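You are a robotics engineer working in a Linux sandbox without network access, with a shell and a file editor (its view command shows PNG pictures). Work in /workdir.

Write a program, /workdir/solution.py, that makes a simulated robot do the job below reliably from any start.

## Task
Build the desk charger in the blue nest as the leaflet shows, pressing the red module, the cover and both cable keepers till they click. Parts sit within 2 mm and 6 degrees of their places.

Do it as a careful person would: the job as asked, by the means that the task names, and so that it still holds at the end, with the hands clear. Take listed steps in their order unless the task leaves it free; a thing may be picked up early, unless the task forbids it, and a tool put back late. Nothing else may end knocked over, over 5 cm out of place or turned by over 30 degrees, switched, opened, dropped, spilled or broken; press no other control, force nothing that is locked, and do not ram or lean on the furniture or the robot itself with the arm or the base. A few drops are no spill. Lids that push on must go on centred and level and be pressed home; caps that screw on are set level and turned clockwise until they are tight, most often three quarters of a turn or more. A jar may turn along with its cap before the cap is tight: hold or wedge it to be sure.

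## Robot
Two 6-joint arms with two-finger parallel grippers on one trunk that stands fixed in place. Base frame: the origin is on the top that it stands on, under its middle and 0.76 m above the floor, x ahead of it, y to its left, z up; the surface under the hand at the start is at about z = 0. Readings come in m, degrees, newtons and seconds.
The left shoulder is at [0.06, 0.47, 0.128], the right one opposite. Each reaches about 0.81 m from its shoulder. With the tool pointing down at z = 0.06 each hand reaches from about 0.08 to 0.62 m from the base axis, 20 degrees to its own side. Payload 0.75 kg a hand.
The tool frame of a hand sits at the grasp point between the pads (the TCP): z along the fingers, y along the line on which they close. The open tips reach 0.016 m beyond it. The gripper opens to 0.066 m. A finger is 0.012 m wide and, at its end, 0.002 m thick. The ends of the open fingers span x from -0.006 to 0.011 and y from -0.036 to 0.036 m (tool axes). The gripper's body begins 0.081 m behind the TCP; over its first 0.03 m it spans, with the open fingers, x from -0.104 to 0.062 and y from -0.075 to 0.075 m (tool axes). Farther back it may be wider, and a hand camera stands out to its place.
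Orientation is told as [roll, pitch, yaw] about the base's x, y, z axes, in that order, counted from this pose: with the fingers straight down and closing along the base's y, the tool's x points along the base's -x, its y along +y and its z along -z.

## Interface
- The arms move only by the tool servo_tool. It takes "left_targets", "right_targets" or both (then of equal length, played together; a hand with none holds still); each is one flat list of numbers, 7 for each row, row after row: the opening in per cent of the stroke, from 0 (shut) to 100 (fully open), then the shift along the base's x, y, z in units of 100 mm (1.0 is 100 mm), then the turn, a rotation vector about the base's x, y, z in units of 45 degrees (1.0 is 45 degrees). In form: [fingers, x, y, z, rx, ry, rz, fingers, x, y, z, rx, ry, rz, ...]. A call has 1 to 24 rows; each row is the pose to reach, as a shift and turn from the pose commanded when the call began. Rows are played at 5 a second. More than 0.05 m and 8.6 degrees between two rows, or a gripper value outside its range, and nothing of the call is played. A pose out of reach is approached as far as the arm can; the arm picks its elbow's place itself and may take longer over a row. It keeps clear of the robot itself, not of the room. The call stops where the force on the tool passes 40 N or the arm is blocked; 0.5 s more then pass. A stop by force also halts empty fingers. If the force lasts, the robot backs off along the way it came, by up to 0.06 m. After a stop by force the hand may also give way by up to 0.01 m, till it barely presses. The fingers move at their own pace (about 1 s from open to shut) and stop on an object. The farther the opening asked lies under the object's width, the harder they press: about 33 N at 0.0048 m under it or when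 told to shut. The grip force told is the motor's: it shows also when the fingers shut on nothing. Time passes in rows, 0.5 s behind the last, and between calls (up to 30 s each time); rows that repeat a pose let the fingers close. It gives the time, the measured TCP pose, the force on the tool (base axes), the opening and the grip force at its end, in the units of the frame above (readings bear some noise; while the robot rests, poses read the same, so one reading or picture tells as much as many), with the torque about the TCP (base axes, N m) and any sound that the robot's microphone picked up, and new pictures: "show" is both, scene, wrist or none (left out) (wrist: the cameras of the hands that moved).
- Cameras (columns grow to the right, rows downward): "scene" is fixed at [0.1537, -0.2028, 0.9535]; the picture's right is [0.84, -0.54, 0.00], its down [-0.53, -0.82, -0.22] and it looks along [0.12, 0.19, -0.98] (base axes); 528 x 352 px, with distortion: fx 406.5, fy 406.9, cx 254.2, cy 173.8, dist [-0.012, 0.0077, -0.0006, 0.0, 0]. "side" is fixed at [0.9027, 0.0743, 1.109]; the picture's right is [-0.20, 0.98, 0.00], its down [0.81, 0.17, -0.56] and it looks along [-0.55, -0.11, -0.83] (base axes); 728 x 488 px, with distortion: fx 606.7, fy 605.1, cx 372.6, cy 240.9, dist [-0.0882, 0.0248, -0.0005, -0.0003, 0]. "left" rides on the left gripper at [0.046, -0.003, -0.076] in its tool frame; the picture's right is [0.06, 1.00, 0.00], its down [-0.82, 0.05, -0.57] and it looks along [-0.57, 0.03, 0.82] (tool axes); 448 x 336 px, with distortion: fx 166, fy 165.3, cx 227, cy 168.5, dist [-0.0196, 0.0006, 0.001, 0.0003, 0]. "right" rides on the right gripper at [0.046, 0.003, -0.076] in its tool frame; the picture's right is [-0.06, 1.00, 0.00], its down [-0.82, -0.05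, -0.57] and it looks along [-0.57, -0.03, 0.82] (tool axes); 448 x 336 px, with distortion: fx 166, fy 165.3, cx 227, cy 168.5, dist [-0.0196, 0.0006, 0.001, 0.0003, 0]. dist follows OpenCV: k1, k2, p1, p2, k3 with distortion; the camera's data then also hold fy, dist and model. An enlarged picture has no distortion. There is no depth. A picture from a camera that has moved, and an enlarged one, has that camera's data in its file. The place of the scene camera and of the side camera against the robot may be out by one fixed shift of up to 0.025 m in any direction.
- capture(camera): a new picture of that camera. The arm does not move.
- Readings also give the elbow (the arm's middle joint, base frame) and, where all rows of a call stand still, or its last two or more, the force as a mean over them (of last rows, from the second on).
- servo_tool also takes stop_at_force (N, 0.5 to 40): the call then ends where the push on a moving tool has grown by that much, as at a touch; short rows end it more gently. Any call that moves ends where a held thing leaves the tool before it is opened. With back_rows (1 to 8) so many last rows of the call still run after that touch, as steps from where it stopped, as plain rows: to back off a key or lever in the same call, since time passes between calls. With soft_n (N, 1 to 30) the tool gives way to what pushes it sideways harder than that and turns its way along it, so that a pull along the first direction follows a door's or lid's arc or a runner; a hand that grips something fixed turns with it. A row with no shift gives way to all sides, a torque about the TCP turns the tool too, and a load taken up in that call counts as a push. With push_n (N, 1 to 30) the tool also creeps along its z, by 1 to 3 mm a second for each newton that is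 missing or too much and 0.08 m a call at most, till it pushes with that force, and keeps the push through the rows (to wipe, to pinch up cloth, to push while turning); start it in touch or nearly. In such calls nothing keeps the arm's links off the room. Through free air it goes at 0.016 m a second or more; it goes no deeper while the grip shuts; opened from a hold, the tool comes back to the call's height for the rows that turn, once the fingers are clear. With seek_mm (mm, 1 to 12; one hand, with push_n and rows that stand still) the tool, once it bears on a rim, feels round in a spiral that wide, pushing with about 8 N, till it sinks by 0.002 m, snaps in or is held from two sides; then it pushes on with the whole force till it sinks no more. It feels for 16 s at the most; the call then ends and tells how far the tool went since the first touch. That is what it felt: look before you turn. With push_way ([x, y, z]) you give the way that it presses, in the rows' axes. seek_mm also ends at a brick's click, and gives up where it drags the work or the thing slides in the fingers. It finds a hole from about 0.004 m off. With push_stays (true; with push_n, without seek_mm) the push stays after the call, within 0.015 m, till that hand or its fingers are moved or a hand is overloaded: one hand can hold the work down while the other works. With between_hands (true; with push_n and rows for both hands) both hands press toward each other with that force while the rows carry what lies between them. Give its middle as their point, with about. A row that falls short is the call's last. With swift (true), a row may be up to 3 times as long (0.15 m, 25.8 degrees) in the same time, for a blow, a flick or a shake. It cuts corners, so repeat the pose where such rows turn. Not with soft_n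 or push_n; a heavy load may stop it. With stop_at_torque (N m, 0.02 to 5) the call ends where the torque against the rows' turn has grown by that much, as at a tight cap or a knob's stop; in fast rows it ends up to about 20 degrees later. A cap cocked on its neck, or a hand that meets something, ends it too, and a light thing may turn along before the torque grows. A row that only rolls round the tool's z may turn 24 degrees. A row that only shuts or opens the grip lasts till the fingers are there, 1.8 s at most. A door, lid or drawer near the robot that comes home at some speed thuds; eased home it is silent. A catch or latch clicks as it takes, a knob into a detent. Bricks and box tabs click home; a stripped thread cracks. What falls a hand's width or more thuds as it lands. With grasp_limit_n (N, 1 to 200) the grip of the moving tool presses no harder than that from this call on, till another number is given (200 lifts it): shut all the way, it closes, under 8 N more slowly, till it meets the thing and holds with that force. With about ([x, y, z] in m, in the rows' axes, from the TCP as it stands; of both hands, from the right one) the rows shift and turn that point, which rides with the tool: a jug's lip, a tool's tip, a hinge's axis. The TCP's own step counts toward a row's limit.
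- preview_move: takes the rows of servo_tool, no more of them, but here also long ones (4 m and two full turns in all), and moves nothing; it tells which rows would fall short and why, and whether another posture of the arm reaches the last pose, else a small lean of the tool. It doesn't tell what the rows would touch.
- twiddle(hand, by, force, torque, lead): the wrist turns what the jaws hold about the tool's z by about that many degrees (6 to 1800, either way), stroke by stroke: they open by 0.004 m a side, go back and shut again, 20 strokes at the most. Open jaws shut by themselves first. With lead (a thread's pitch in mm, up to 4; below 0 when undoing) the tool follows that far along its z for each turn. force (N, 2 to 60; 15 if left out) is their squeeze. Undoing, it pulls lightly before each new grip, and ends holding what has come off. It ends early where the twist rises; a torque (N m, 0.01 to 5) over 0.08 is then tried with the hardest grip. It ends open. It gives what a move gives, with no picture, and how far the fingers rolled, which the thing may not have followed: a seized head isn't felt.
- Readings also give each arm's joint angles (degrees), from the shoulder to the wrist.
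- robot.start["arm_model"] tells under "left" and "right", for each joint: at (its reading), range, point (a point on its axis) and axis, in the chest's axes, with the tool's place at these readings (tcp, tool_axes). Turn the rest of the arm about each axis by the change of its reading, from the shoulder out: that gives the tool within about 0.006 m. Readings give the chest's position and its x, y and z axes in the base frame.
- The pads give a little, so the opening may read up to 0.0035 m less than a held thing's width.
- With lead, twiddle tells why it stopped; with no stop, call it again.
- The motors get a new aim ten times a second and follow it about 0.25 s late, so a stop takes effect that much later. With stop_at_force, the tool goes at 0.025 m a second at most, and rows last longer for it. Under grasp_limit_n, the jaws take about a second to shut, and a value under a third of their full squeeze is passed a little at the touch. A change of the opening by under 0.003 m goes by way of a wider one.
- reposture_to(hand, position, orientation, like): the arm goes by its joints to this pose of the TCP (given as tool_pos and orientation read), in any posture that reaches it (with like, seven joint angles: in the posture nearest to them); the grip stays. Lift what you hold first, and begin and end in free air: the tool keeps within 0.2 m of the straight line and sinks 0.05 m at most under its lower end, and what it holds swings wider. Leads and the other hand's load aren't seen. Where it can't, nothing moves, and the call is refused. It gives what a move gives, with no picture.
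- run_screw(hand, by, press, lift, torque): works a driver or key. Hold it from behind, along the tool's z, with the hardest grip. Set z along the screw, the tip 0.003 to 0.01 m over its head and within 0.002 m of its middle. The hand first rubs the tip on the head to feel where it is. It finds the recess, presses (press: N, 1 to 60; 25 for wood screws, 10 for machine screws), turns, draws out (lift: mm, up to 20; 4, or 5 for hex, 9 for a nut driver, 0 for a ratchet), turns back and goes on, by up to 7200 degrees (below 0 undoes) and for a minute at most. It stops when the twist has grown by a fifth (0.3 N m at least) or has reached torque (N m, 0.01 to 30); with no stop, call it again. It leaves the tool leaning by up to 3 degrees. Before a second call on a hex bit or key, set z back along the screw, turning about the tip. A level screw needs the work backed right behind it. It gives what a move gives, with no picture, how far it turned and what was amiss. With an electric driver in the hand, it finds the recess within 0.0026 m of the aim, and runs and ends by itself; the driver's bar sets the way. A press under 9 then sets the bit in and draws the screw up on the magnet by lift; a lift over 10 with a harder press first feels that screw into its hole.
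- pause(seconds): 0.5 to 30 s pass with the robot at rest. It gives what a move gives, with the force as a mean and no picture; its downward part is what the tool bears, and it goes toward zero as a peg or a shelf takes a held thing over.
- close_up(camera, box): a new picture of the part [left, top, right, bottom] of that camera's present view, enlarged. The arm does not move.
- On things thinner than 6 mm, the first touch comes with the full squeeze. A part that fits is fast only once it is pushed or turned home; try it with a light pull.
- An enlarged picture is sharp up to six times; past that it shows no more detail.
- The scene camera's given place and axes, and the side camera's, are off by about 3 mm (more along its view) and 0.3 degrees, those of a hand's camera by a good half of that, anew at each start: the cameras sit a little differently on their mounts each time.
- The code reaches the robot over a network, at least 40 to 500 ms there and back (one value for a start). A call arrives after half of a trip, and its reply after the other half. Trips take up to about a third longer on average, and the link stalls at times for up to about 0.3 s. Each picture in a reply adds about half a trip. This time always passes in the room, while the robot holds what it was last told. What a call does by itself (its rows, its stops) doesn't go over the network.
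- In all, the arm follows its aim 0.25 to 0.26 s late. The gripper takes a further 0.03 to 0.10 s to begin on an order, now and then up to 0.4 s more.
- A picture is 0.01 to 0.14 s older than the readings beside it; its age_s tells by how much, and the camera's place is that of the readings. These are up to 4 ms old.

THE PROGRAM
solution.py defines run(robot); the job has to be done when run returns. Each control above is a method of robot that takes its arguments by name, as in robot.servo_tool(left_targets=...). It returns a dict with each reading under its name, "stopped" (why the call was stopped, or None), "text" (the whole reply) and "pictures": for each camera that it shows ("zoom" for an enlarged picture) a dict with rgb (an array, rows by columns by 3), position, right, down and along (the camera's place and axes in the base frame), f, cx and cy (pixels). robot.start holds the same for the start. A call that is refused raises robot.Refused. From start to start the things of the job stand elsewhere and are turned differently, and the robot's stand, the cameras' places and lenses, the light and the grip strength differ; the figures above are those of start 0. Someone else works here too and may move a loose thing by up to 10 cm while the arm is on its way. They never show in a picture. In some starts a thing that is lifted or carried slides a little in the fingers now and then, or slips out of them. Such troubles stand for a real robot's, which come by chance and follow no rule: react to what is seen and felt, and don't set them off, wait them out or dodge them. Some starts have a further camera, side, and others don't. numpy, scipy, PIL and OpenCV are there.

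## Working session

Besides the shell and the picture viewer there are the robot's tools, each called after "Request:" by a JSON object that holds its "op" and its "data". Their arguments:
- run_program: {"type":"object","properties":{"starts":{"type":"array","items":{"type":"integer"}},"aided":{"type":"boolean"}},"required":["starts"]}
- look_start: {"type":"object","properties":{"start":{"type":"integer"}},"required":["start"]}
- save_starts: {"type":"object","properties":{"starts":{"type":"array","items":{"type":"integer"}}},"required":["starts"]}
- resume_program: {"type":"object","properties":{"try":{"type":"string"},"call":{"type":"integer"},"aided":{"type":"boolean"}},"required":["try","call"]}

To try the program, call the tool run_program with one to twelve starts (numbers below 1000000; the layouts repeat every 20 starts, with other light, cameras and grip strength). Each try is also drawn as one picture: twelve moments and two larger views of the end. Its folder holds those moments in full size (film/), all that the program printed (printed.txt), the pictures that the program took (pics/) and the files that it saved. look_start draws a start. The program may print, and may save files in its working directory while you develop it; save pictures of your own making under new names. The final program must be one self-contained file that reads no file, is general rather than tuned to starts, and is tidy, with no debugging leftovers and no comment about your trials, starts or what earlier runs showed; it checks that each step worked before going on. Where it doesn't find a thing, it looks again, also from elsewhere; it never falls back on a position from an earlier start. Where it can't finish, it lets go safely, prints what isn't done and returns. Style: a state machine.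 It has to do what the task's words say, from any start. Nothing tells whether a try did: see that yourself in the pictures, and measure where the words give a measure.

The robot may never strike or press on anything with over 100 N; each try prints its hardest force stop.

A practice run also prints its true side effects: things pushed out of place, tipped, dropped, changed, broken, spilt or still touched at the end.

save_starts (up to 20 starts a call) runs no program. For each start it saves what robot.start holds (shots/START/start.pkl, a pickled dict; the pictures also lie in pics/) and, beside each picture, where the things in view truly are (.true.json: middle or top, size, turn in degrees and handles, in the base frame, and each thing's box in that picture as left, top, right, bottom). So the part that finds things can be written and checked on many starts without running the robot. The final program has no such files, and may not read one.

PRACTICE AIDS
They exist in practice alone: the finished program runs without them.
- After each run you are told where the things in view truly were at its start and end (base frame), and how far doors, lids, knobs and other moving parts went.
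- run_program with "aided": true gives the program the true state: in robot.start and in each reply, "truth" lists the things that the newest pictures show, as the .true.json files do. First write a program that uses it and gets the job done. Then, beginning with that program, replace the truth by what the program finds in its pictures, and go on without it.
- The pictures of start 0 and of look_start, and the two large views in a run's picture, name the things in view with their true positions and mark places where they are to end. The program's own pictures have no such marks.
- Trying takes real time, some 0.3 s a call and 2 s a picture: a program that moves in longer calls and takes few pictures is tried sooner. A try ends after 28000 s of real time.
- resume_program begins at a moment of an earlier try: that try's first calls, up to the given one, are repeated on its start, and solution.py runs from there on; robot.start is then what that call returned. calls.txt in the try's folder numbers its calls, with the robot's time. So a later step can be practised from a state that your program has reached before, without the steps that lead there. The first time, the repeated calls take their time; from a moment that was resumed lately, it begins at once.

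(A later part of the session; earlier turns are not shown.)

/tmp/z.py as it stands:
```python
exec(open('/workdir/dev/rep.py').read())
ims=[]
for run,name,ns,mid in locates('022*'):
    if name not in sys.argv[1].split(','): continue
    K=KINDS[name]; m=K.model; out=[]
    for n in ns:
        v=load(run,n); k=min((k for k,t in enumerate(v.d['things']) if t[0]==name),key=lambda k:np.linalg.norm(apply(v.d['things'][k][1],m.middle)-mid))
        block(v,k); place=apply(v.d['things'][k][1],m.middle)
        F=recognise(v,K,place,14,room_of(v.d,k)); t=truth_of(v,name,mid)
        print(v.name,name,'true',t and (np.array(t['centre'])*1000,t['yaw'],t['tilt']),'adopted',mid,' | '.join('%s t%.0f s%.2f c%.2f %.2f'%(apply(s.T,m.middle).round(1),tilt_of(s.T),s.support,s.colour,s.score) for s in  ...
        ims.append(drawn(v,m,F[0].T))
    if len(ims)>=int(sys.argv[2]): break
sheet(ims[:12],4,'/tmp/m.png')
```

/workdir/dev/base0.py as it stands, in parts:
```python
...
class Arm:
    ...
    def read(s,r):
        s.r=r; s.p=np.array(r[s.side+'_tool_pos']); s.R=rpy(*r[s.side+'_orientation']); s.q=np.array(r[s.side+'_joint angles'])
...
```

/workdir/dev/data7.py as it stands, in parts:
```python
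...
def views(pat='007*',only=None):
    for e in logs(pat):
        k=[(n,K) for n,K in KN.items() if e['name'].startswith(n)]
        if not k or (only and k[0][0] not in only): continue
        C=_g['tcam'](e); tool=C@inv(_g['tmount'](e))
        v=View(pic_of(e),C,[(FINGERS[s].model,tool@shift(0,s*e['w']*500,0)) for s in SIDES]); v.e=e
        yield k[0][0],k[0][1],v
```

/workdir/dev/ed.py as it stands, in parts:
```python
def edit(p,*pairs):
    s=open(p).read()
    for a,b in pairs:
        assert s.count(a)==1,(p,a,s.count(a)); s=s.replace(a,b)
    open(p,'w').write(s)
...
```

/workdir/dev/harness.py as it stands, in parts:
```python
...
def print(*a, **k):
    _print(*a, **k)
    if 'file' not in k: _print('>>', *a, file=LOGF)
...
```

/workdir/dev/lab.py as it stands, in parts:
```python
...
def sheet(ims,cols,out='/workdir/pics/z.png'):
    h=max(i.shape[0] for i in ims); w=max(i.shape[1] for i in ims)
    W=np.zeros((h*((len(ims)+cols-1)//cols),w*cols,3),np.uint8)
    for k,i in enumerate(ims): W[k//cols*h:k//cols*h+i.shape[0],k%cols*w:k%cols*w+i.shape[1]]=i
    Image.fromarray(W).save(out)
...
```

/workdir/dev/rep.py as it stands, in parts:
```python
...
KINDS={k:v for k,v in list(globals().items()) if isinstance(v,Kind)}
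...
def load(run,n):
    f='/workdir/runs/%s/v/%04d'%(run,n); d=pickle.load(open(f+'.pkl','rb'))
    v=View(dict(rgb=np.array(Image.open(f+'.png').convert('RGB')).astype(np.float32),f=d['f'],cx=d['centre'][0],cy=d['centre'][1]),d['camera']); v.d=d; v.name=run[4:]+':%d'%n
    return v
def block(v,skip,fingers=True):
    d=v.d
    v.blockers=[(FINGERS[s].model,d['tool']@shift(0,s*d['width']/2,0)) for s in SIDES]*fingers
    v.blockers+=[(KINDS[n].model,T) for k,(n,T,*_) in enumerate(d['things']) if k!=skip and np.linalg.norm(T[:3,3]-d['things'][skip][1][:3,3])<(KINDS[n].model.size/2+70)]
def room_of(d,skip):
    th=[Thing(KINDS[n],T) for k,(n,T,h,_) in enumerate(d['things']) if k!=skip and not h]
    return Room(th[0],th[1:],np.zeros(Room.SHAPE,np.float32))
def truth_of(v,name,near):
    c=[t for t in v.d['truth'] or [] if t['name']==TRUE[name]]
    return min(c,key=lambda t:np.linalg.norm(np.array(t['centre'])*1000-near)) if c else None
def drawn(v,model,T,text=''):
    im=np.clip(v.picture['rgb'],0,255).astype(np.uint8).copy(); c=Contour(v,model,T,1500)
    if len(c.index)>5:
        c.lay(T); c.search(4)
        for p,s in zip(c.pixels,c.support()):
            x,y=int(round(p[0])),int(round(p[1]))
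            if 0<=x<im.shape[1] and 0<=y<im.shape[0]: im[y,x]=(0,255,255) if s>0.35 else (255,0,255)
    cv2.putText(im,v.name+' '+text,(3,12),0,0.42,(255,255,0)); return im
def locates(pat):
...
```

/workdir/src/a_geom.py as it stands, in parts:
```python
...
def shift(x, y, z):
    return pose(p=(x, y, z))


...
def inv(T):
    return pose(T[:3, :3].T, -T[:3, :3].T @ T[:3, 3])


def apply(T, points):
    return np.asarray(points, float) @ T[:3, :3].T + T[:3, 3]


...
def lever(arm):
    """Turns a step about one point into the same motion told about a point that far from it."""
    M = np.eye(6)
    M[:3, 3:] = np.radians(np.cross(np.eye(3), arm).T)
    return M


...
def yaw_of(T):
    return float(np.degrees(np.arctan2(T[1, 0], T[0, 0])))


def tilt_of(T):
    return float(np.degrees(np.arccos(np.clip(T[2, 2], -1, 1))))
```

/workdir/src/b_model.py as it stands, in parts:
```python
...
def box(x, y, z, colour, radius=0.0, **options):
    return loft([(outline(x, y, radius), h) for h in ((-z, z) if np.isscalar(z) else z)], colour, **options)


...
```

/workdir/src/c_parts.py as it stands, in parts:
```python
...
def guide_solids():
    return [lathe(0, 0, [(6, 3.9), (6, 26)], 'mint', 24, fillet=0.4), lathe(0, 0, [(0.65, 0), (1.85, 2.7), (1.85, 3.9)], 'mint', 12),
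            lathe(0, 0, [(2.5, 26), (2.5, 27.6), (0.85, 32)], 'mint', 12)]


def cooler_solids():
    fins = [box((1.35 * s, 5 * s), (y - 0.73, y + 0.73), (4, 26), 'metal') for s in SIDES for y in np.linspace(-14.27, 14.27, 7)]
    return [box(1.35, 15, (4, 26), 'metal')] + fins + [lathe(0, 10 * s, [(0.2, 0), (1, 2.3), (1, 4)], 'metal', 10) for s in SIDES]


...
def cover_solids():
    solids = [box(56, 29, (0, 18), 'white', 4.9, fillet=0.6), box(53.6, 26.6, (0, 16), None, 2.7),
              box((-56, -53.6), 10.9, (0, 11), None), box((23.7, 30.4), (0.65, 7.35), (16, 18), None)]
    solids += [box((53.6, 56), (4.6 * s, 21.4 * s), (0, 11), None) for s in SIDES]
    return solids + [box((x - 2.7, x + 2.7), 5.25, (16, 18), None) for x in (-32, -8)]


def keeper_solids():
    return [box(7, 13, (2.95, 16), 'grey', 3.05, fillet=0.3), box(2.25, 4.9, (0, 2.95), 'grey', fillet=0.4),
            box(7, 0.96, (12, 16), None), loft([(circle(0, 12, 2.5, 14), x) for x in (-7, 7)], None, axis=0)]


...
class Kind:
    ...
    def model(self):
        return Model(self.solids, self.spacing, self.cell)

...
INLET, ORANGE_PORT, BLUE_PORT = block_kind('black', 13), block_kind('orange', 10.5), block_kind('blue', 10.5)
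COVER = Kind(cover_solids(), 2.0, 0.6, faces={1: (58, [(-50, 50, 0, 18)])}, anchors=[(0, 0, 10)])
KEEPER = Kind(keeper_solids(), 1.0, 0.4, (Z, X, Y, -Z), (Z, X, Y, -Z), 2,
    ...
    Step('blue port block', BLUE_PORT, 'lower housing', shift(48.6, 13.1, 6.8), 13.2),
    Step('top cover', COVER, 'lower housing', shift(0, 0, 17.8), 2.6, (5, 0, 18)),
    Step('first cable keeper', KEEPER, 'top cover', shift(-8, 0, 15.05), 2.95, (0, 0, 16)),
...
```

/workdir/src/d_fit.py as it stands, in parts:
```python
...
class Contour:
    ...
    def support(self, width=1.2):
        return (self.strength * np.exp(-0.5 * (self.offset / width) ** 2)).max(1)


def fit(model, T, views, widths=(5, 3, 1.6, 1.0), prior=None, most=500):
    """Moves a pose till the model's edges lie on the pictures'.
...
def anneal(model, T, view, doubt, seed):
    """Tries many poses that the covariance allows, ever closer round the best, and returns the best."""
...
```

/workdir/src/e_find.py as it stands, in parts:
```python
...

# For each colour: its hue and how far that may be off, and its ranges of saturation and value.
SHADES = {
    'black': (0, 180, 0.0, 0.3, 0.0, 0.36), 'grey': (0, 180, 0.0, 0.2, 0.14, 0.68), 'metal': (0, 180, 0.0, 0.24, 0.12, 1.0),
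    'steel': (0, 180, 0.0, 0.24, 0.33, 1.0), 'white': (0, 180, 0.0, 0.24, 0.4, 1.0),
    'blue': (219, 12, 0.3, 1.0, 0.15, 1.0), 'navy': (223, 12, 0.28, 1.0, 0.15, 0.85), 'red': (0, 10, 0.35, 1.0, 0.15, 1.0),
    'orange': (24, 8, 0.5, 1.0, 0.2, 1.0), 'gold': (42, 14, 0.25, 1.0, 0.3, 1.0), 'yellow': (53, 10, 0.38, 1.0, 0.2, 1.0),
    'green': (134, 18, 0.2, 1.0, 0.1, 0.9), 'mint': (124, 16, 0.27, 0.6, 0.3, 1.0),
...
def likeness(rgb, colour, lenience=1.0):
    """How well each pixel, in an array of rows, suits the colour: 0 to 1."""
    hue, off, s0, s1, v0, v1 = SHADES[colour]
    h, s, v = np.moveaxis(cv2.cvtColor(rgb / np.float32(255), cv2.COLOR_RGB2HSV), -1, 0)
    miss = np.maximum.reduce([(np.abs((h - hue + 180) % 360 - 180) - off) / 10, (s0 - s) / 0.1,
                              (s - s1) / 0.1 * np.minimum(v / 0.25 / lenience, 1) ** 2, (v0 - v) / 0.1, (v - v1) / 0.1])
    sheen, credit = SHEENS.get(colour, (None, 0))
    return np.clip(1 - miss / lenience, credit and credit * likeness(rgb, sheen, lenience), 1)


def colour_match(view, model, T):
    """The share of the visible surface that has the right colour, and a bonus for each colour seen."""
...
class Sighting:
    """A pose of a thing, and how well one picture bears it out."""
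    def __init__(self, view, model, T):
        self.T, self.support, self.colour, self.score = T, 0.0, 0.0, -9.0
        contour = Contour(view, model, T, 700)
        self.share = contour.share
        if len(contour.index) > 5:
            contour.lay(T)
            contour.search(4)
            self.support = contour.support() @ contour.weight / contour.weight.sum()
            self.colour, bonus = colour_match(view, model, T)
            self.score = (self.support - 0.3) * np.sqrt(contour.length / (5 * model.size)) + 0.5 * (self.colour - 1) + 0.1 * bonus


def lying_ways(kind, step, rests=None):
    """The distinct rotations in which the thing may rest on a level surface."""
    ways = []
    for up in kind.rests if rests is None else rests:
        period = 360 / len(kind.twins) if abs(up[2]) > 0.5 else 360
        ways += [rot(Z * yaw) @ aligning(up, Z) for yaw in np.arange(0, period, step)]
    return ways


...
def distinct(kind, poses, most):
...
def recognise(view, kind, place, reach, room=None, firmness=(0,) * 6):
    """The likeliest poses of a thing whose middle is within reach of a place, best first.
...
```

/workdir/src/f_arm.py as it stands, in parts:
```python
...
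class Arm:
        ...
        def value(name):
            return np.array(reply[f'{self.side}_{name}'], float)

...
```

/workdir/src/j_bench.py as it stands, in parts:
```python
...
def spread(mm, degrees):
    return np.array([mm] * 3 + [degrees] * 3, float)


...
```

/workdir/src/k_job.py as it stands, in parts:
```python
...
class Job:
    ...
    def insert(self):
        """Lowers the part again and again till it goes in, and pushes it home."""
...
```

View /tmp/m.png

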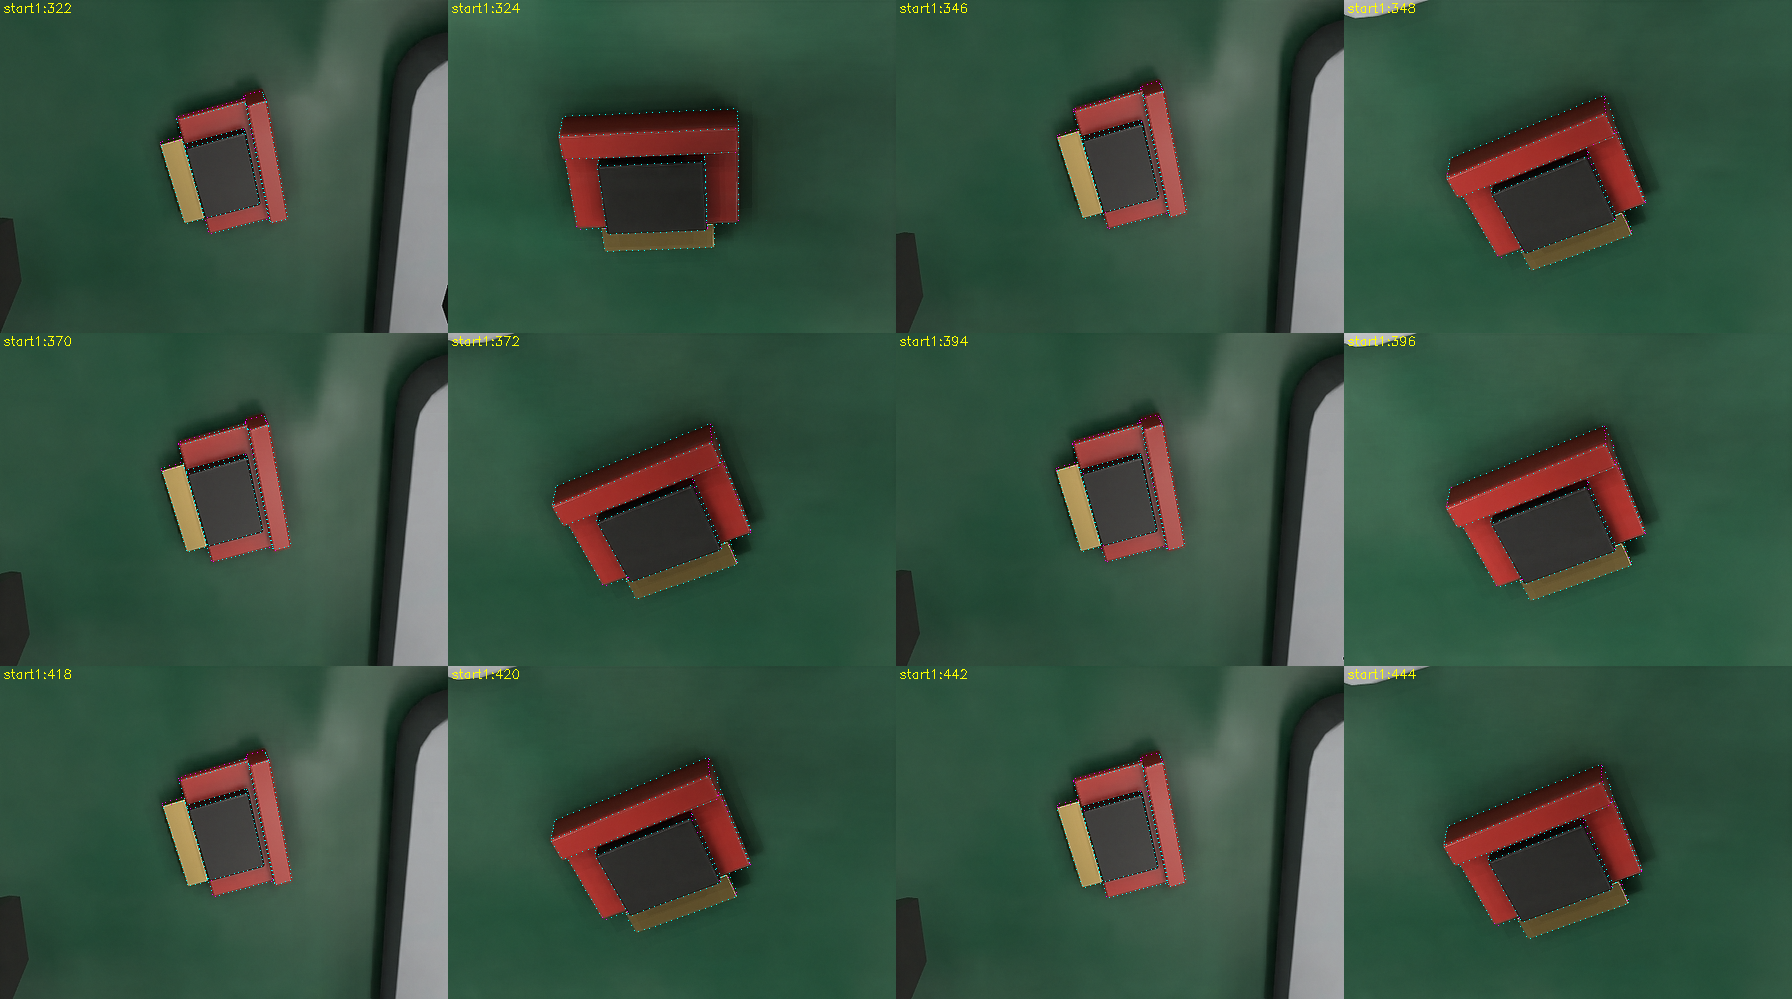

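```bash
cd /workdir && export OMP_NUM_THREADS=1 OPENBLAS_NUM_THREADS=1; python /tmp/z.py COOLER 50
```

```text
start1:219 COOLER true (array([ 275., -185.,    5.]), -129.0, 90) adopted [ 269.75 -186.44    1.07] [ 272.3 -185.1    3.4] t89 s0.71 c1.00 0.72 | [ 269.8 -187.9    3. ] t90 s0.68 c1.00 0.67
start1:221 COOLER true (array([ 275., -185.,    5.]), -129.0, 90) adopted [ 269.75 -186.44    1.07] [ 269.2 -187.1   -0.3] t87 s0.49 c1.00 0.35 | [ 266.6 -189.5   -0.1] t90 s0.48 c0.98 0.32
start1:250 COOLER true (array([ 268., -178.,    5.]), -129.0, 90) adopted [ 264.88 -178.83    4.2 ] [ 266.1 -178.     3.4] t89 s0.77 c0.99 0.82 | [ 263.6 -181.1    3.4] t90 s0.74 c1.00 0.78
start1:252 COOLER true (array([ 268., -178.,    5.]), -129.0, 90) adopted [ 264.88 -178.83    4.2 ] [ 267.4 -183.    -2.2] t85 s0.46 c1.00 0.31 | [ 264.8 -186.9   -3.6] t106 s0.36 c1.00 0.14
start1:255 COOLER true (array([ 268., -178.,    5.]), -129.0, 90) adopted [ 264.88 -178.83    4.2 ] [ 264.9 -178.9    4.2] t89 s0.82 c0.98 0.88 | [ 262.3 -181.9    4.1] t90 s0.81 c0.98 0.86
start1:272 COOLER true (array([ 252., -260.,    5.]), -30.0, 90) adopted [ 250.51 -261.72    4.32] [ 249.1 -261.1    3.6] t89 s0.79 c0.98 0.85 | [ 252.6 -263.2    3.8] t91 s0.77 c0.98 0.82
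start1:274 COOLER true (array([ 252., -260.,    5.]), -30.0, 90) adopted [ 250.51 -261.72    4.32] [ 245.8 -263.1   -0.6] t94 s0.51 c0.98 0.37 | [ 249.4 -265.4   -1.3] t87 s0.51 c0.99 0.37
start1:277 COOLER true (array([ 252., -260.,    5.]), -30.0, 90) adopted [ 250.51 -261.72    4.32] [ 254.1 -262.8    4.5] t89 s0.75 c1.00 0.77 | [ 250.6 -260.7    4.6] t91 s0.74 c1.00 0.76
start1:279 COOLER true (array([ 252., -260.,    5.]), -30.0, 90) adopted [ 250.51 -261.72    4.32] [ 250.5 -261.7    4.3] t91 s0.81 c1.00 0.91 | [ 254.  -263.8    4.2] t89 s0.79 c1.00 0.87
start2:145 COOLER true (array([ 297., -211.,    5.]), -98.0, 90) adopted [ 296.89 -214.35    4.52] [ 296.5 -214.9    4.4] t89 s0.75 c1.00 0.78 | [ 295.9 -218.8    4.4] t91 s0.73 c1.00 0.75
start2:147 COOLER true (array([ 297., -211.,    5.]), -98.0, 90) adopted [ 296.89 -214.35    4.52] [ 296.6 -215.5    4.2] t90 s0.80 c0.99 0.87 | [ 296.  -219.3    4.2] t91 s0.78 c1.00 0.84
start2:150 COOLER true (array([ 297., -211.,    5.]), -98.0, 90) adopted [ 296.89 -214.35    4.52] [ 296.9 -214.3    4.6] t91 s0.83 c1.00 0.94 | [ 296.3 -218.3    4.5] t91 s0.80 c1.00 0.88
start2:168 COOLER true (array([ 210., -178.,    5.]), 60.0, 90) adopted [ 209.69 -181.32    5.19] [ 209.2 -180.2    5.5] t91 s0.75 c1.00 0.77 | [ 211.2 -176.8    5.4] t89 s0.76 c1.00 0.76
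start2:170 COOLER true (array([ 210., -178.,    5.]), 60.0, 90) adopted [ 209.69 -181.32    5.19] [ 209.9 -180.4    5.3] t91 s0.83 c1.00 0.93 | [ 212.  -176.9    5.2] t87 s0.78 c1.00 0.86
start2:173 COOLER true (array([ 210., -178.,    5.]), 60.0, 90) adopted [ 209.69 -181.32    5.19] [ 209.8 -181.4    5.4] t90 s0.86 c0.98 0.96 | [ 211.7 -177.9    5.1] t90 s0.84 c0.98 0.93
start5:214 COOLER true (array([ 385., -157.,   17.]), -118.0, 90) adopted [ 380.5  -156.2    17.12] [ 383.4 -153.7   16.4] t88 s0.77 c1.00 0.83 | [ 381.  -158.    13.4] t103 s0.42 c1.00 0.24
start5:216 COOLER true (array([ 385., -157.,   17.]), -118.0, 90) adopted [ 380.5  -156.2    17.12] [ 381.5 -156.7   16.9] t91 s0.82 c1.00 0.88 | [ 380.2 -150.6   16.6] t89 s0.72 c1.00 0.71
start5:219 COOLER true (array([ 385., -157.,   17.]), -118.0, 90) adopted [ 380.5  -156.2    17.12] [ 380.4 -156.1   16.9] t90 s0.85 c1.00 0.93 | [ 382.7 -152.8   17.4] t89 s0.46 c1.00 0.30
start5:238 COOLER true (array([214.,  49.,   5.]), 150.0, 90) adopted [210.31  49.09   5.12] [210.3  48.5   4. ] t89 s0.83 c1.00 0.92 | [206.8  50.5   4.2] t91 s0.81 c1.00 0.87
start5:240 COOLER true (array([214.,  49.,   5.]), 150.0, 90) adopted [210.31  49.09   5.12] [210.4  49.2   5. ] t90 s0.89 c1.00 1.02 | [206.9  51.2   5. ] t90 s0.87 c1.00 0.98
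start6:215 COOLER true (array([265., -60.,   5.]), -172.0, 90) adopted [262.48 -63.09   0.63] [267.5 -62.5   0.3] t92 s0.59 c0.99 0.51 | [263.5 -63.2   0.2] t90 s0.57 c1.00 0.48
start6:217 COOLER true (array([265., -60.,   5.]), -172.0, 90) adopted [262.48 -63.09   0.63] [265.3 -60.    5. ] t90 s0.85 c1.00 0.95 | [261.3 -60.6   5. ] t91 s0.82 c1.00 0.92
start6:238 COOLER true (array([265., -60.,   5.]), -172.0, 90) adopted [260.97 -60.46   5.09] [265.3 -60.1   5. ] t89 s0.84 c1.00 0.96 | [261.5 -60.6   4.6] t90 s0.80 c1.00 0.89
start6:240 COOLER true (array([265., -60.,   5.]), -172.0, 90) adopted [260.97 -60.46   5.09] [266.  -60.    5.4] t92 s0.80 c1.00 0.88 | [262.  -60.7   5.3] t89 s0.79 c1.00 0.87
start6:243 COOLER true (array([265., -60.,   5.]), -172.0, 90) adopted [260.97 -60.46   5.09] [264.9 -59.9   5.1] t90 s0.80 c1.00 0.88 | [257.6 -56.6  -2.1] t93 s0.53 c0.98 0.39
start6:264 COOLER true (array([205., -12.,   5.]), 30.0, 90) adopted [205.23 -13.1    5.11] [209.4 -11.2   5.1] t89 s0.76 c1.00 0.79 | [205.9 -13.2   5.2] t90 s0.76 c1.00 0.78
start6:266 COOLER true (array([205., -12.,   5.]), 30.0, 90) adopted [205.23 -13.1    5.11] [206.  -13.6   5. ] t90 s0.85 c1.00 0.96 | [209.5 -11.6   5. ] t90 s0.84 c1.00 0.94
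start6:269 COOLER true (array([205., -12.,   5.]), 30.0, 90) adopted [205.23 -13.1    5.11] [205.4 -13.1   5. ] t90 s0.85 c0.98 0.94 | [208.8 -11.    4.7] t90 s0.83 c0.98 0.92
start6:271 COOLER true (array([205., -12.,   5.]), 30.0, 90) adopted [205.23 -13.1    5.11] [205.2 -13.1   5.1] t90 s0.83 c1.00 0.91 | [208.6 -11.1   4.9] t90 s0.80 c1.00 0.87
start6:290 COOLER true (array([190., -19.,   5.]), -150.0, 90) adopted [190.45 -20.59   5.17] [190.9 -20.7   4.5] t90 s0.76 c1.00 0.79 | [187.4 -22.7   4.5] t90 s0.74 c1.00 0.76
start6:292 COOLER true (array([190., -19.,   5.]), -150.0, 90) adopted [190.45 -20.59   5.17] [191.1 -20.9   5.3] t90 s0.86 c1.00 0.96 | [187.6 -22.9   5.3] t90 s0.84 c1.00 0.93
start6:295 COOLER true (array([190., -19.,   5.]), -150.0, 90) adopted [190.45 -20.59   5.17] [190.  -20.5   4.5] t89 s0.84 c0.97 0.92 | [186.6 -22.6   4.6] t91 s0.83 c0.97 0.90
start6:297 COOLER true (array([190., -19.,   5.]), -150.0, 90) adopted [190.45 -20.59   5.17] [190.4 -20.6   5.2] t90 s0.76 c1.00 0.79 | [187.  -22.6   5.1] t90 s0.77 c1.00 0.79
```

View /tmp/m.png

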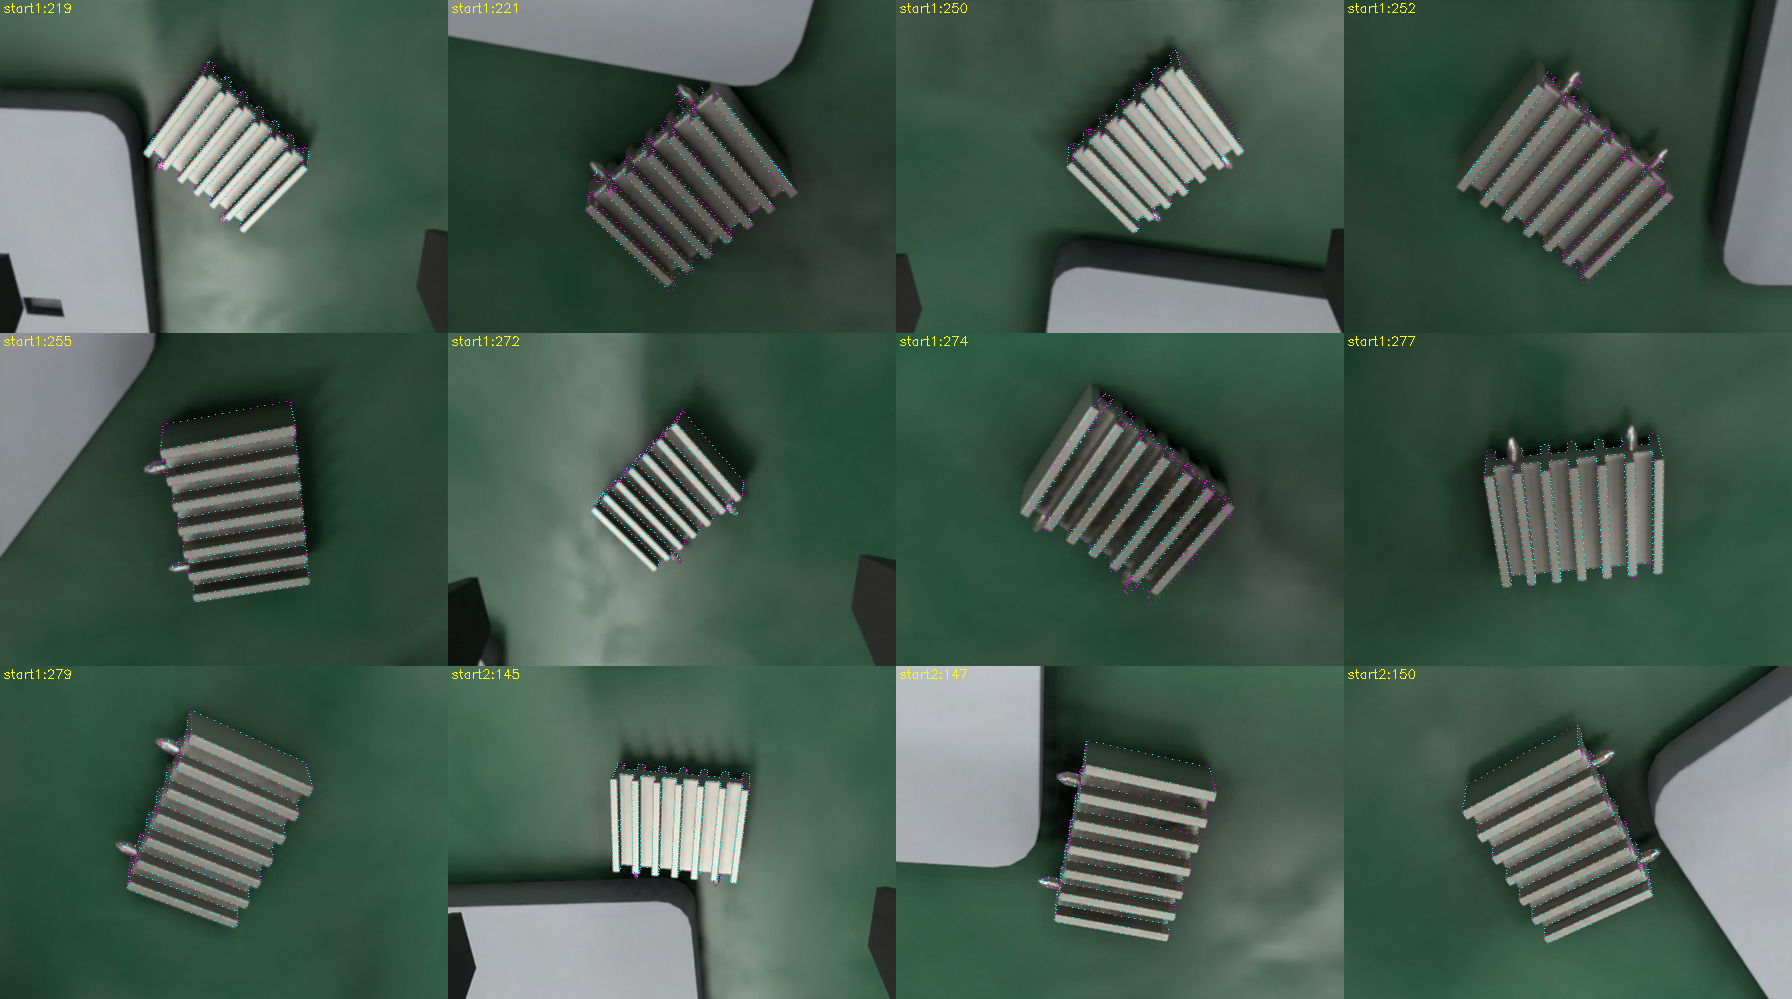

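```bash
cd /workdir && sed -n 54,187p src/b_model.py; cat dev/ed.py; ls runs | grep -v "^02[01]\|^00" | tr '\n' ' '; grep -h "adopt\|STATE.*find" runs/016_start*/log.txt | head -8
```

```text
class Model:
    """Solids laid over one another in order, with samples of the edges and faces that result."""

    RING = np.radians(np.arange(2.5, 360, 5))

    def __init__(self, solids, spacing, cell):
        self.solids, self.spacing, self.cell = solids, spacing, cell
        for solid in solids:
            solid.prepare()
        self.colours = sorted({s.colour for s in solids if s.colour})
        corners = np.vstack([s.points for s in solids if s.colour and not s.paint])
        self.hull = corners[ConvexHull(corners).vertices]
        self.low, self.high = corners.min(0), corners.max(0)
        self.size = float(np.linalg.norm(self.high - self.low))
        self.middle = (self.low + self.high) / 2
        self.sample_edges(spacing)
        self.sample_faces(spacing * 1.5)
        self.fill_grid()

    def material(self, points):
        """The index of each point's colour, or -1 in the air."""
        found = np.full(len(points), -1, np.int8)
        for solid in self.solids:
            inside = solid.holds(points)
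            if solid.paint:
                inside = inside[found[inside] >= 0]
            found[inside] = self.colours.index(solid.colour) if solid.colour else -1
        return found

    def sample_edges(self, spacing):
        rows = []
        for s, solid in enumerate(self.solids):
            for a, b, f, g in solid.edges:
                length = np.linalg.norm(solid.points[a] - solid.points[b])
                count = max(1, round(length / spacing))
                if length > 0.15:
                    rows += [(*(solid.points[a] * (1 - t) + solid.points[b] * t), *(solid.points[b] - solid.points[a]) / length,
                              *solid.planes[f, :3], *solid.planes[g, :3], length / count, solid.fillet, s, a, b, t)
                             for t in (np.arange(count) + 0.5) / count]
        rows = np.array(rows)
        point, along, u = rows[:, 0:3], rows[:, 3:6], rows[:, 6:9]
        v = np.cross(along, u)

        def around(a):
            return np.cos(a)[..., None] * u[:, None] + np.sin(a)[..., None] * v[:, None]

        ring = self.material((point[:, None] + 0.12 * around(self.RING[None])).reshape(-1, 3)).reshape(len(rows), -1)
        air = ring < 0
        begins, ends = air & ~np.roll(air, 1, 1), air & ~np.roll(air, -1, 1)
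        first, last, each = begins.argmax(1), ends.argmax(1), np.arange(len(rows))
        sides = np.c_[ring[each, first - 1], ring[each, (last + 1) % len(self.RING)]]
        bend = air.sum(1) * 5 - 180
        normals = around(np.c_[self.RING[first] + np.radians(87.5), self.RING[last] - np.radians(87.5)])
        crease = (np.abs(bend) > 33) | (sides[:, 0] != sides[:, 1])
        keep = (begins.sum(1) == 1) & (crease | (bend > 7))
        _, once = np.unique(np.round(point[keep] / 0.1), axis=0, return_index=True)
        keep = np.flatnonzero(keep)[np.sort(once)]
        self.point, self.along, self.normals = point[keep], along[keep], normals[keep]
        self.crease, self.convex, self.sides = crease[keep], bend[keep] > 7, sides[keep]
        self.length = rows[keep, 12]
        self.fillet = rows[keep, 13] * (bend[keep] > 33)
        self.origin = rows[keep, 14:]

    def sample_faces(self, spacing):
        points, normals, faces = [], [], []
        for s, solid in enumerate(self.solids):
            for corners, face in solid.triangles if not solid.paint else ():
                a, b, c = solid.points[corners]
                k = np.arange(int(np.linalg.norm(np.cross(b - a, c - a)) / 2 / spacing ** 2 + 0.7))
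                uv = (0.5 + np.outer(k + 1, (0.7548776662, 0.5698402910))) % 1
                uv[uv.sum(1) > 1] = 1 - uv[uv.sum(1) > 1]
                points.append(a + uv @ [b - a, c - a])
                normals.append(np.tile(solid.planes[face, :3] * (1 if solid.colour else -1), (len(k), 1)))
                faces.append(np.full(len(k), s * 1000 + face))
        points, normals, faces = np.vstack(points), np.vstack(normals), np.concatenate(faces)
        inner = self.material(points - 0.05 * normals)
        keep = (inner >= 0) & (self.material(points + 0.05 * normals) < 0)
        self.skin, self.skin_normal, self.skin_colour = points[keep], normals[keep], inner[keep]

    def fill_grid(self):
        shape = np.ceil((self.high - self.low) / self.cell).astype(int) + 2
        self.corner = self.low - self.cell
        self.grid = np.zeros(shape, bool)
        for solid in self.solids:
            if solid.paint:
                continue
            low = np.clip(((solid.low - self.corner) / self.cell).astype(int), 0, shape - 1)
            high = np.clip(((solid.high - self.corner) / self.cell).astype(int) + 1, 1, shape)
            cells = np.stack(np.mgrid[low[0]:high[0], low[1]:high[1], low[2]:high[2]], -1).reshape(-1, 3)
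            for chunk in np.array_split(cells, len(cells) // 50000 + 1):
                self.grid[tuple(chunk[solid.holds(self.corner + (chunk + 0.5) * self.cell)].T)] = bool(solid.colour)

    def filled(self, points):
        cells = ((points - self.corner) / self.cell).astype(np.int32)
        np.clip(cells, 0, np.array(self.grid.shape) - 1, out=cells)
        return self.grid[cells[..., 0], cells[..., 1], cells[..., 2]]

    def hides(self, points, eye):
        """Whether the model lies between each point and the eye, both in the model's frame."""
        ray = unit(eye - points) + 1e-9
        a, b = (self.low - points) / ray, (self.high - points) / ray
        enter = np.maximum(np.minimum(a, b).max(1), 1.5 * self.cell)
        leave = np.minimum(np.maximum(a, b).min(1), np.linalg.norm(eye - points, axis=1))
        hit = np.zeros(len(points), bool)
        through = np.flatnonzero(leave > enter)
        if len(through):
            span = (leave - enter)[through]
            steps = np.linspace(0, 1, int(np.clip(span.max() / (2 * self.cell), 4, 60)), dtype=np.float32)
            reach = (enter[through, None] + span[:, None] * steps).astype(np.float32)
            path = points[through, None].astype(np.float32) + reach[..., None] * ray[through, None].astype(np.float32)
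            hit[through] = self.filled(path).any(1)
        return hit

    def edges_seen(self, eye):
        """The indices of the edge samples that show from the eye, their places, which are outlines,
        the way out of the model at each, and the colours that show beside them."""
        ray = unit(eye - self.point)
        facing = np.einsum('nkj,nj->nk', self.normals, ray)
        rim = self.convex & ((facing > 0).sum(1) == 1)
        seen = np.flatnonzero(rim | (self.crease & (facing > 0).all(1)))
        normals, ray, rim = self.normals[seen], ray[seen], rim[seen]
        middle = unit(normals.sum(1))
        grazing = unit(np.cross(self.along[seen], ray))
        grazing *= np.sign((grazing * middle).sum(1))[:, None]
        outward = np.where(rim[:, None], grazing, middle)
        depth = 1 / np.maximum((middle * normals[:, 0]).sum(1), 0.3)
        points = self.point[seen] + self.fillet[seen, None] * (outward - middle * depth[:, None])
        clear = ~self.hides(self.point[seen] + self.cell * outward, eye)
        colours = np.where(facing[seen] > 0, self.sides[seen], self.sides[seen, ::-1])
        return seen[clear], points[clear], rim[clear], outward[clear], colours[clear]

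    def faces_seen(self, eye):
        seen = np.flatnonzero((self.skin_normal * unit(eye - self.skin)).sum(1) > 0.2)
        return seen[~self.hides(self.skin[seen] + self.cell * self.skin_normal[seen], eye)]
def edit(p,*pairs):
    s=open(p).read()
    for a,b in pairs:
        assert s.count(a)==1,(p,a,s.count(a)); s=s.replace(a,b)
    open(p,'w').write(s)
def between(p,a,b,new):
    s=open(p).read(); i=s.index(a); j=s.index(b,i) if b else len(s); open(p,'w').write(s[:i]+new+s[j:])
010_start3 011_start0 011_start7 012_start3 012_start7 013_start7 014_start7 015_start2 015_start3 016_start2 016_start3 016_start7 016_start9 017_start9 018_start3 018_start9 019_start1 019_start3 019_start5 019_start9 022_start1 022_start2 022_start5 022_start6 STATE 7 lower housing find t=13 real=10
   adopt 0023 HOUSING [420.16 102.35  20.79] yaw -104.5 tilt 0.6
STATE 7 lower housing find t=13 real=13
   adopt 0024 HOUSING [454.72  -9.96  23.61] yaw -89.3 tilt 0.5
STATE 72 main board find t=123 real=144
   adopt 0076 BOARD [ 452.48 -248.63   23.03] yaw -89.4 tilt 0.8
STATE 102 light guide find t=170 real=212
   adopt 0106 GUIDE [ 218.26 -255.66   17.87] yaw 9.4 tilt 1.8
```

```bash
cd /workdir && cp -r src bak/src_b && python - <<'E'
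import sys; sys.path.insert(0,'dev')
from ed import *
edit('src/c_parts.py',
("[(0.2, 0), (1, 2.3), (1, 4)], 'metal', 10)","[(0.2, 0), (1, 2.3), (1, 4)], 'metal pin', 10)"),
("(1.85, 3.9)], 'mint', 12)","(1.85, 3.9)], 'mint pin', 12)"),
("(0.85, 32)], 'mint', 12)","(0.85, 32)], 'mint tip', 12)"),
("box(2.25, 4.9, (0, 2.95), 'grey', fillet=0.4)","box(2.25, 4.9, (0, 2.95), 'grey peg', fillet=0.4)"),
("""    solids = [box(56, 29, (0, 18), 'white', 4.9, fillet=0.6), box(53.6, 26.6, (0, 16), None, 2.7),
""","""    solids = [box(56, 29, (2.6, 18), 'white', 4.9, fillet=0.6), box(53.6, 26.6, (0, 16), None, 2.7), box(40, 25.8, (0, 16), 'white'),
"""),
("faces={1: (58, [(-50, 50, 0, 18)])}","faces={1: (58, [(-50, 50, 3, 18)])}"),
("shift(0, 0, 17.8), 2.6,","shift(0, 0, 17.8), 6.6,"))
edit('src/e_find.py',
("""    hue, off, s0, s1, v0, v1 = SHADES[colour]
""","""    colour = colour.split()[0]
    hue, off, s0, s1, v0, v1 = SHADES[colour]
"""),
("# For each colour: its hue and how far that may be off, and its ranges of saturation and value.\n",
 "# For each colour: its hue and how far that may be off, and its ranges of saturation and value.\n# In a model, a second word after the colour marks a detail that counts on its own.\n"),
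("""            self.support = contour.support() @ contour.weight / contour.weight.sum()
            self.colour, bonus = colour_match(view, model, T)
""","""            found, lengths = contour.support(), contour.weight * contour.length / contour.weight.sum()
            self.support = found @ lengths / contour.length
            self.colour, bonus = colour_match(view, model, T)
            for k, colour in enumerate(model.colours):
                detail = lengths * (contour.colours == k).all(1) * (' ' in colour)
                bonus += 2.5 * (found - 0.4) @ detail / max(detail.sum(), 14)
"""),
("""def lying_ways(""","""def followed(view, model, T, doubt):
    \"\"\"The best sighting near a pose; doubt is the covariance of its step from there.\"\"\"
    hold = T, np.linalg.inv(doubt)
    starts = [T] + [anneal(model, T, view, doubt, seed) for seed in range(2)]
    return Sighting(view, model, max((fit(model, start, [view], (2.5, 1.6, 1.0), hold, 300) for start in starts), key=lambda r: r[1])[0])


def lying_ways("""))
E
cat > dev/t_loc.py <<'E'
exec(open('/workdir/dev/rep.py').read())
ims=[]
def swing(m,T,mm,deg):
    A=lever(T[:3,3]-apply(T,m.middle)); return A@np.diag(spread(mm,deg)**2)@A.T
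for run,name,ns,mid in locates(sys.argv[2] if len(sys.argv)>2 else '0[12]*'):
    if name not in sys.argv[1].split(',') or not ns or (run=='022_start1' and ns[0]>350) or (run=='022_start5' and ns[0]>330): continue
    K=KINDS[name]; m=K.model; views=[]; rivals=[]; t0=time.time(); txt=''
    for n in ns:
        v=load(run,n)
        ks=[k for k,t in enumerate(v.d['things']) if t[0]==name]
        if not ks: break
        k=min(ks,key=lambda k:np.linalg.norm(apply(v.d['things'][k][1],m.middle)-mid))
        block(v,k); place=apply(v.d['things'][k][1],m.middle); views.append(v)
        F=recognise(v,K,place,14,room_of(v.d,k))
        poses=distinct(K,[r[-1].T for r in rivals[:2]]+[s.T for s in F],5)
        rivals=sorted(([followed(w,m,T,swing(m,T,2.2,3)) for w in views] for T in poses),key=lambda r:-sum(s.score for s in r))
        kept=distinct(K,[r[-1].T for r in rivals],4); rivals=[r for r in rivals if any(r[-1].T is T for T in kept)]
        T=rivals[0][-1].T
        txt+=' | s%.2f c%.2f d%.2f az%.0f'%(rivals[0][-1].support,rivals[0][-1].colour,sum(s.score for s in rivals[0])-(sum(s.score for s in rivals[1]) if len(rivals)>1 else -9),np.degrees(np.arctan2(T[1,2],T[0,2])) if tilt_of(T)>45 and tilt_of(T)<135 else yaw_of(T))
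    if not views: continue
    t=truth_of(v,name,mid)
    print(v.name,name[:4],t and (t['yaw'],t['tilt']),'t%.0f'%tilt_of(T),t and (apply(T,m.middle)-np.array(t['centre'])*1000).round(0),txt,'%.1fs'%(time.time()-t0))
    ims.append(drawn(v,m,T))
sheet(ims[:20],5,'/tmp/m.png')
E
export OMP_NUM_THREADS=1 OPENBLAS_NUM_THREADS=1; python dev/t_loc.py COOLER,MODULE > /tmp/a.txt & python dev/t_loc.py GUIDE,KEEPER,INLET,BLUE_PORT,ORANGE_PORT > /tmp/b.txt; wait; cat /tmp/a.txt /tmp/b.txt
```

```text
Traceback (most recent call last):
Traceback (most recent call last):
  File "/workdir/dev/t_loc.py", line 5, in <module>
    for run,name,ns,mid in locates(sys.argv[2] if len(sys.argv)>2 else '0[12]*'):
                           ~~~~~~~^^^^^^^^^^^^^^^^^^^^^^^^^^^^^^^^^^^^^^^^^^^^^^
  File "<string>", line 34, in locates
FileNotFoundError: [Errno 2] No such file or directory: '/workdir/runs/010_start3/log.txt'
  File "/workdir/dev/t_loc.py", line 5, in <module>
    for run,name,ns,mid in locates(sys.argv[2] if len(sys.argv)>2 else '0[12]*'):
                           ~~~~~~~^^^^^^^^^^^^^^^^^^^^^^^^^^^^^^^^^^^^^^^^^^^^^^
  File "<string>", line 34, in locates
FileNotFoundError: [Errno 2] No such file or directory: '/workdir/runs/010_start3/log.txt'
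```

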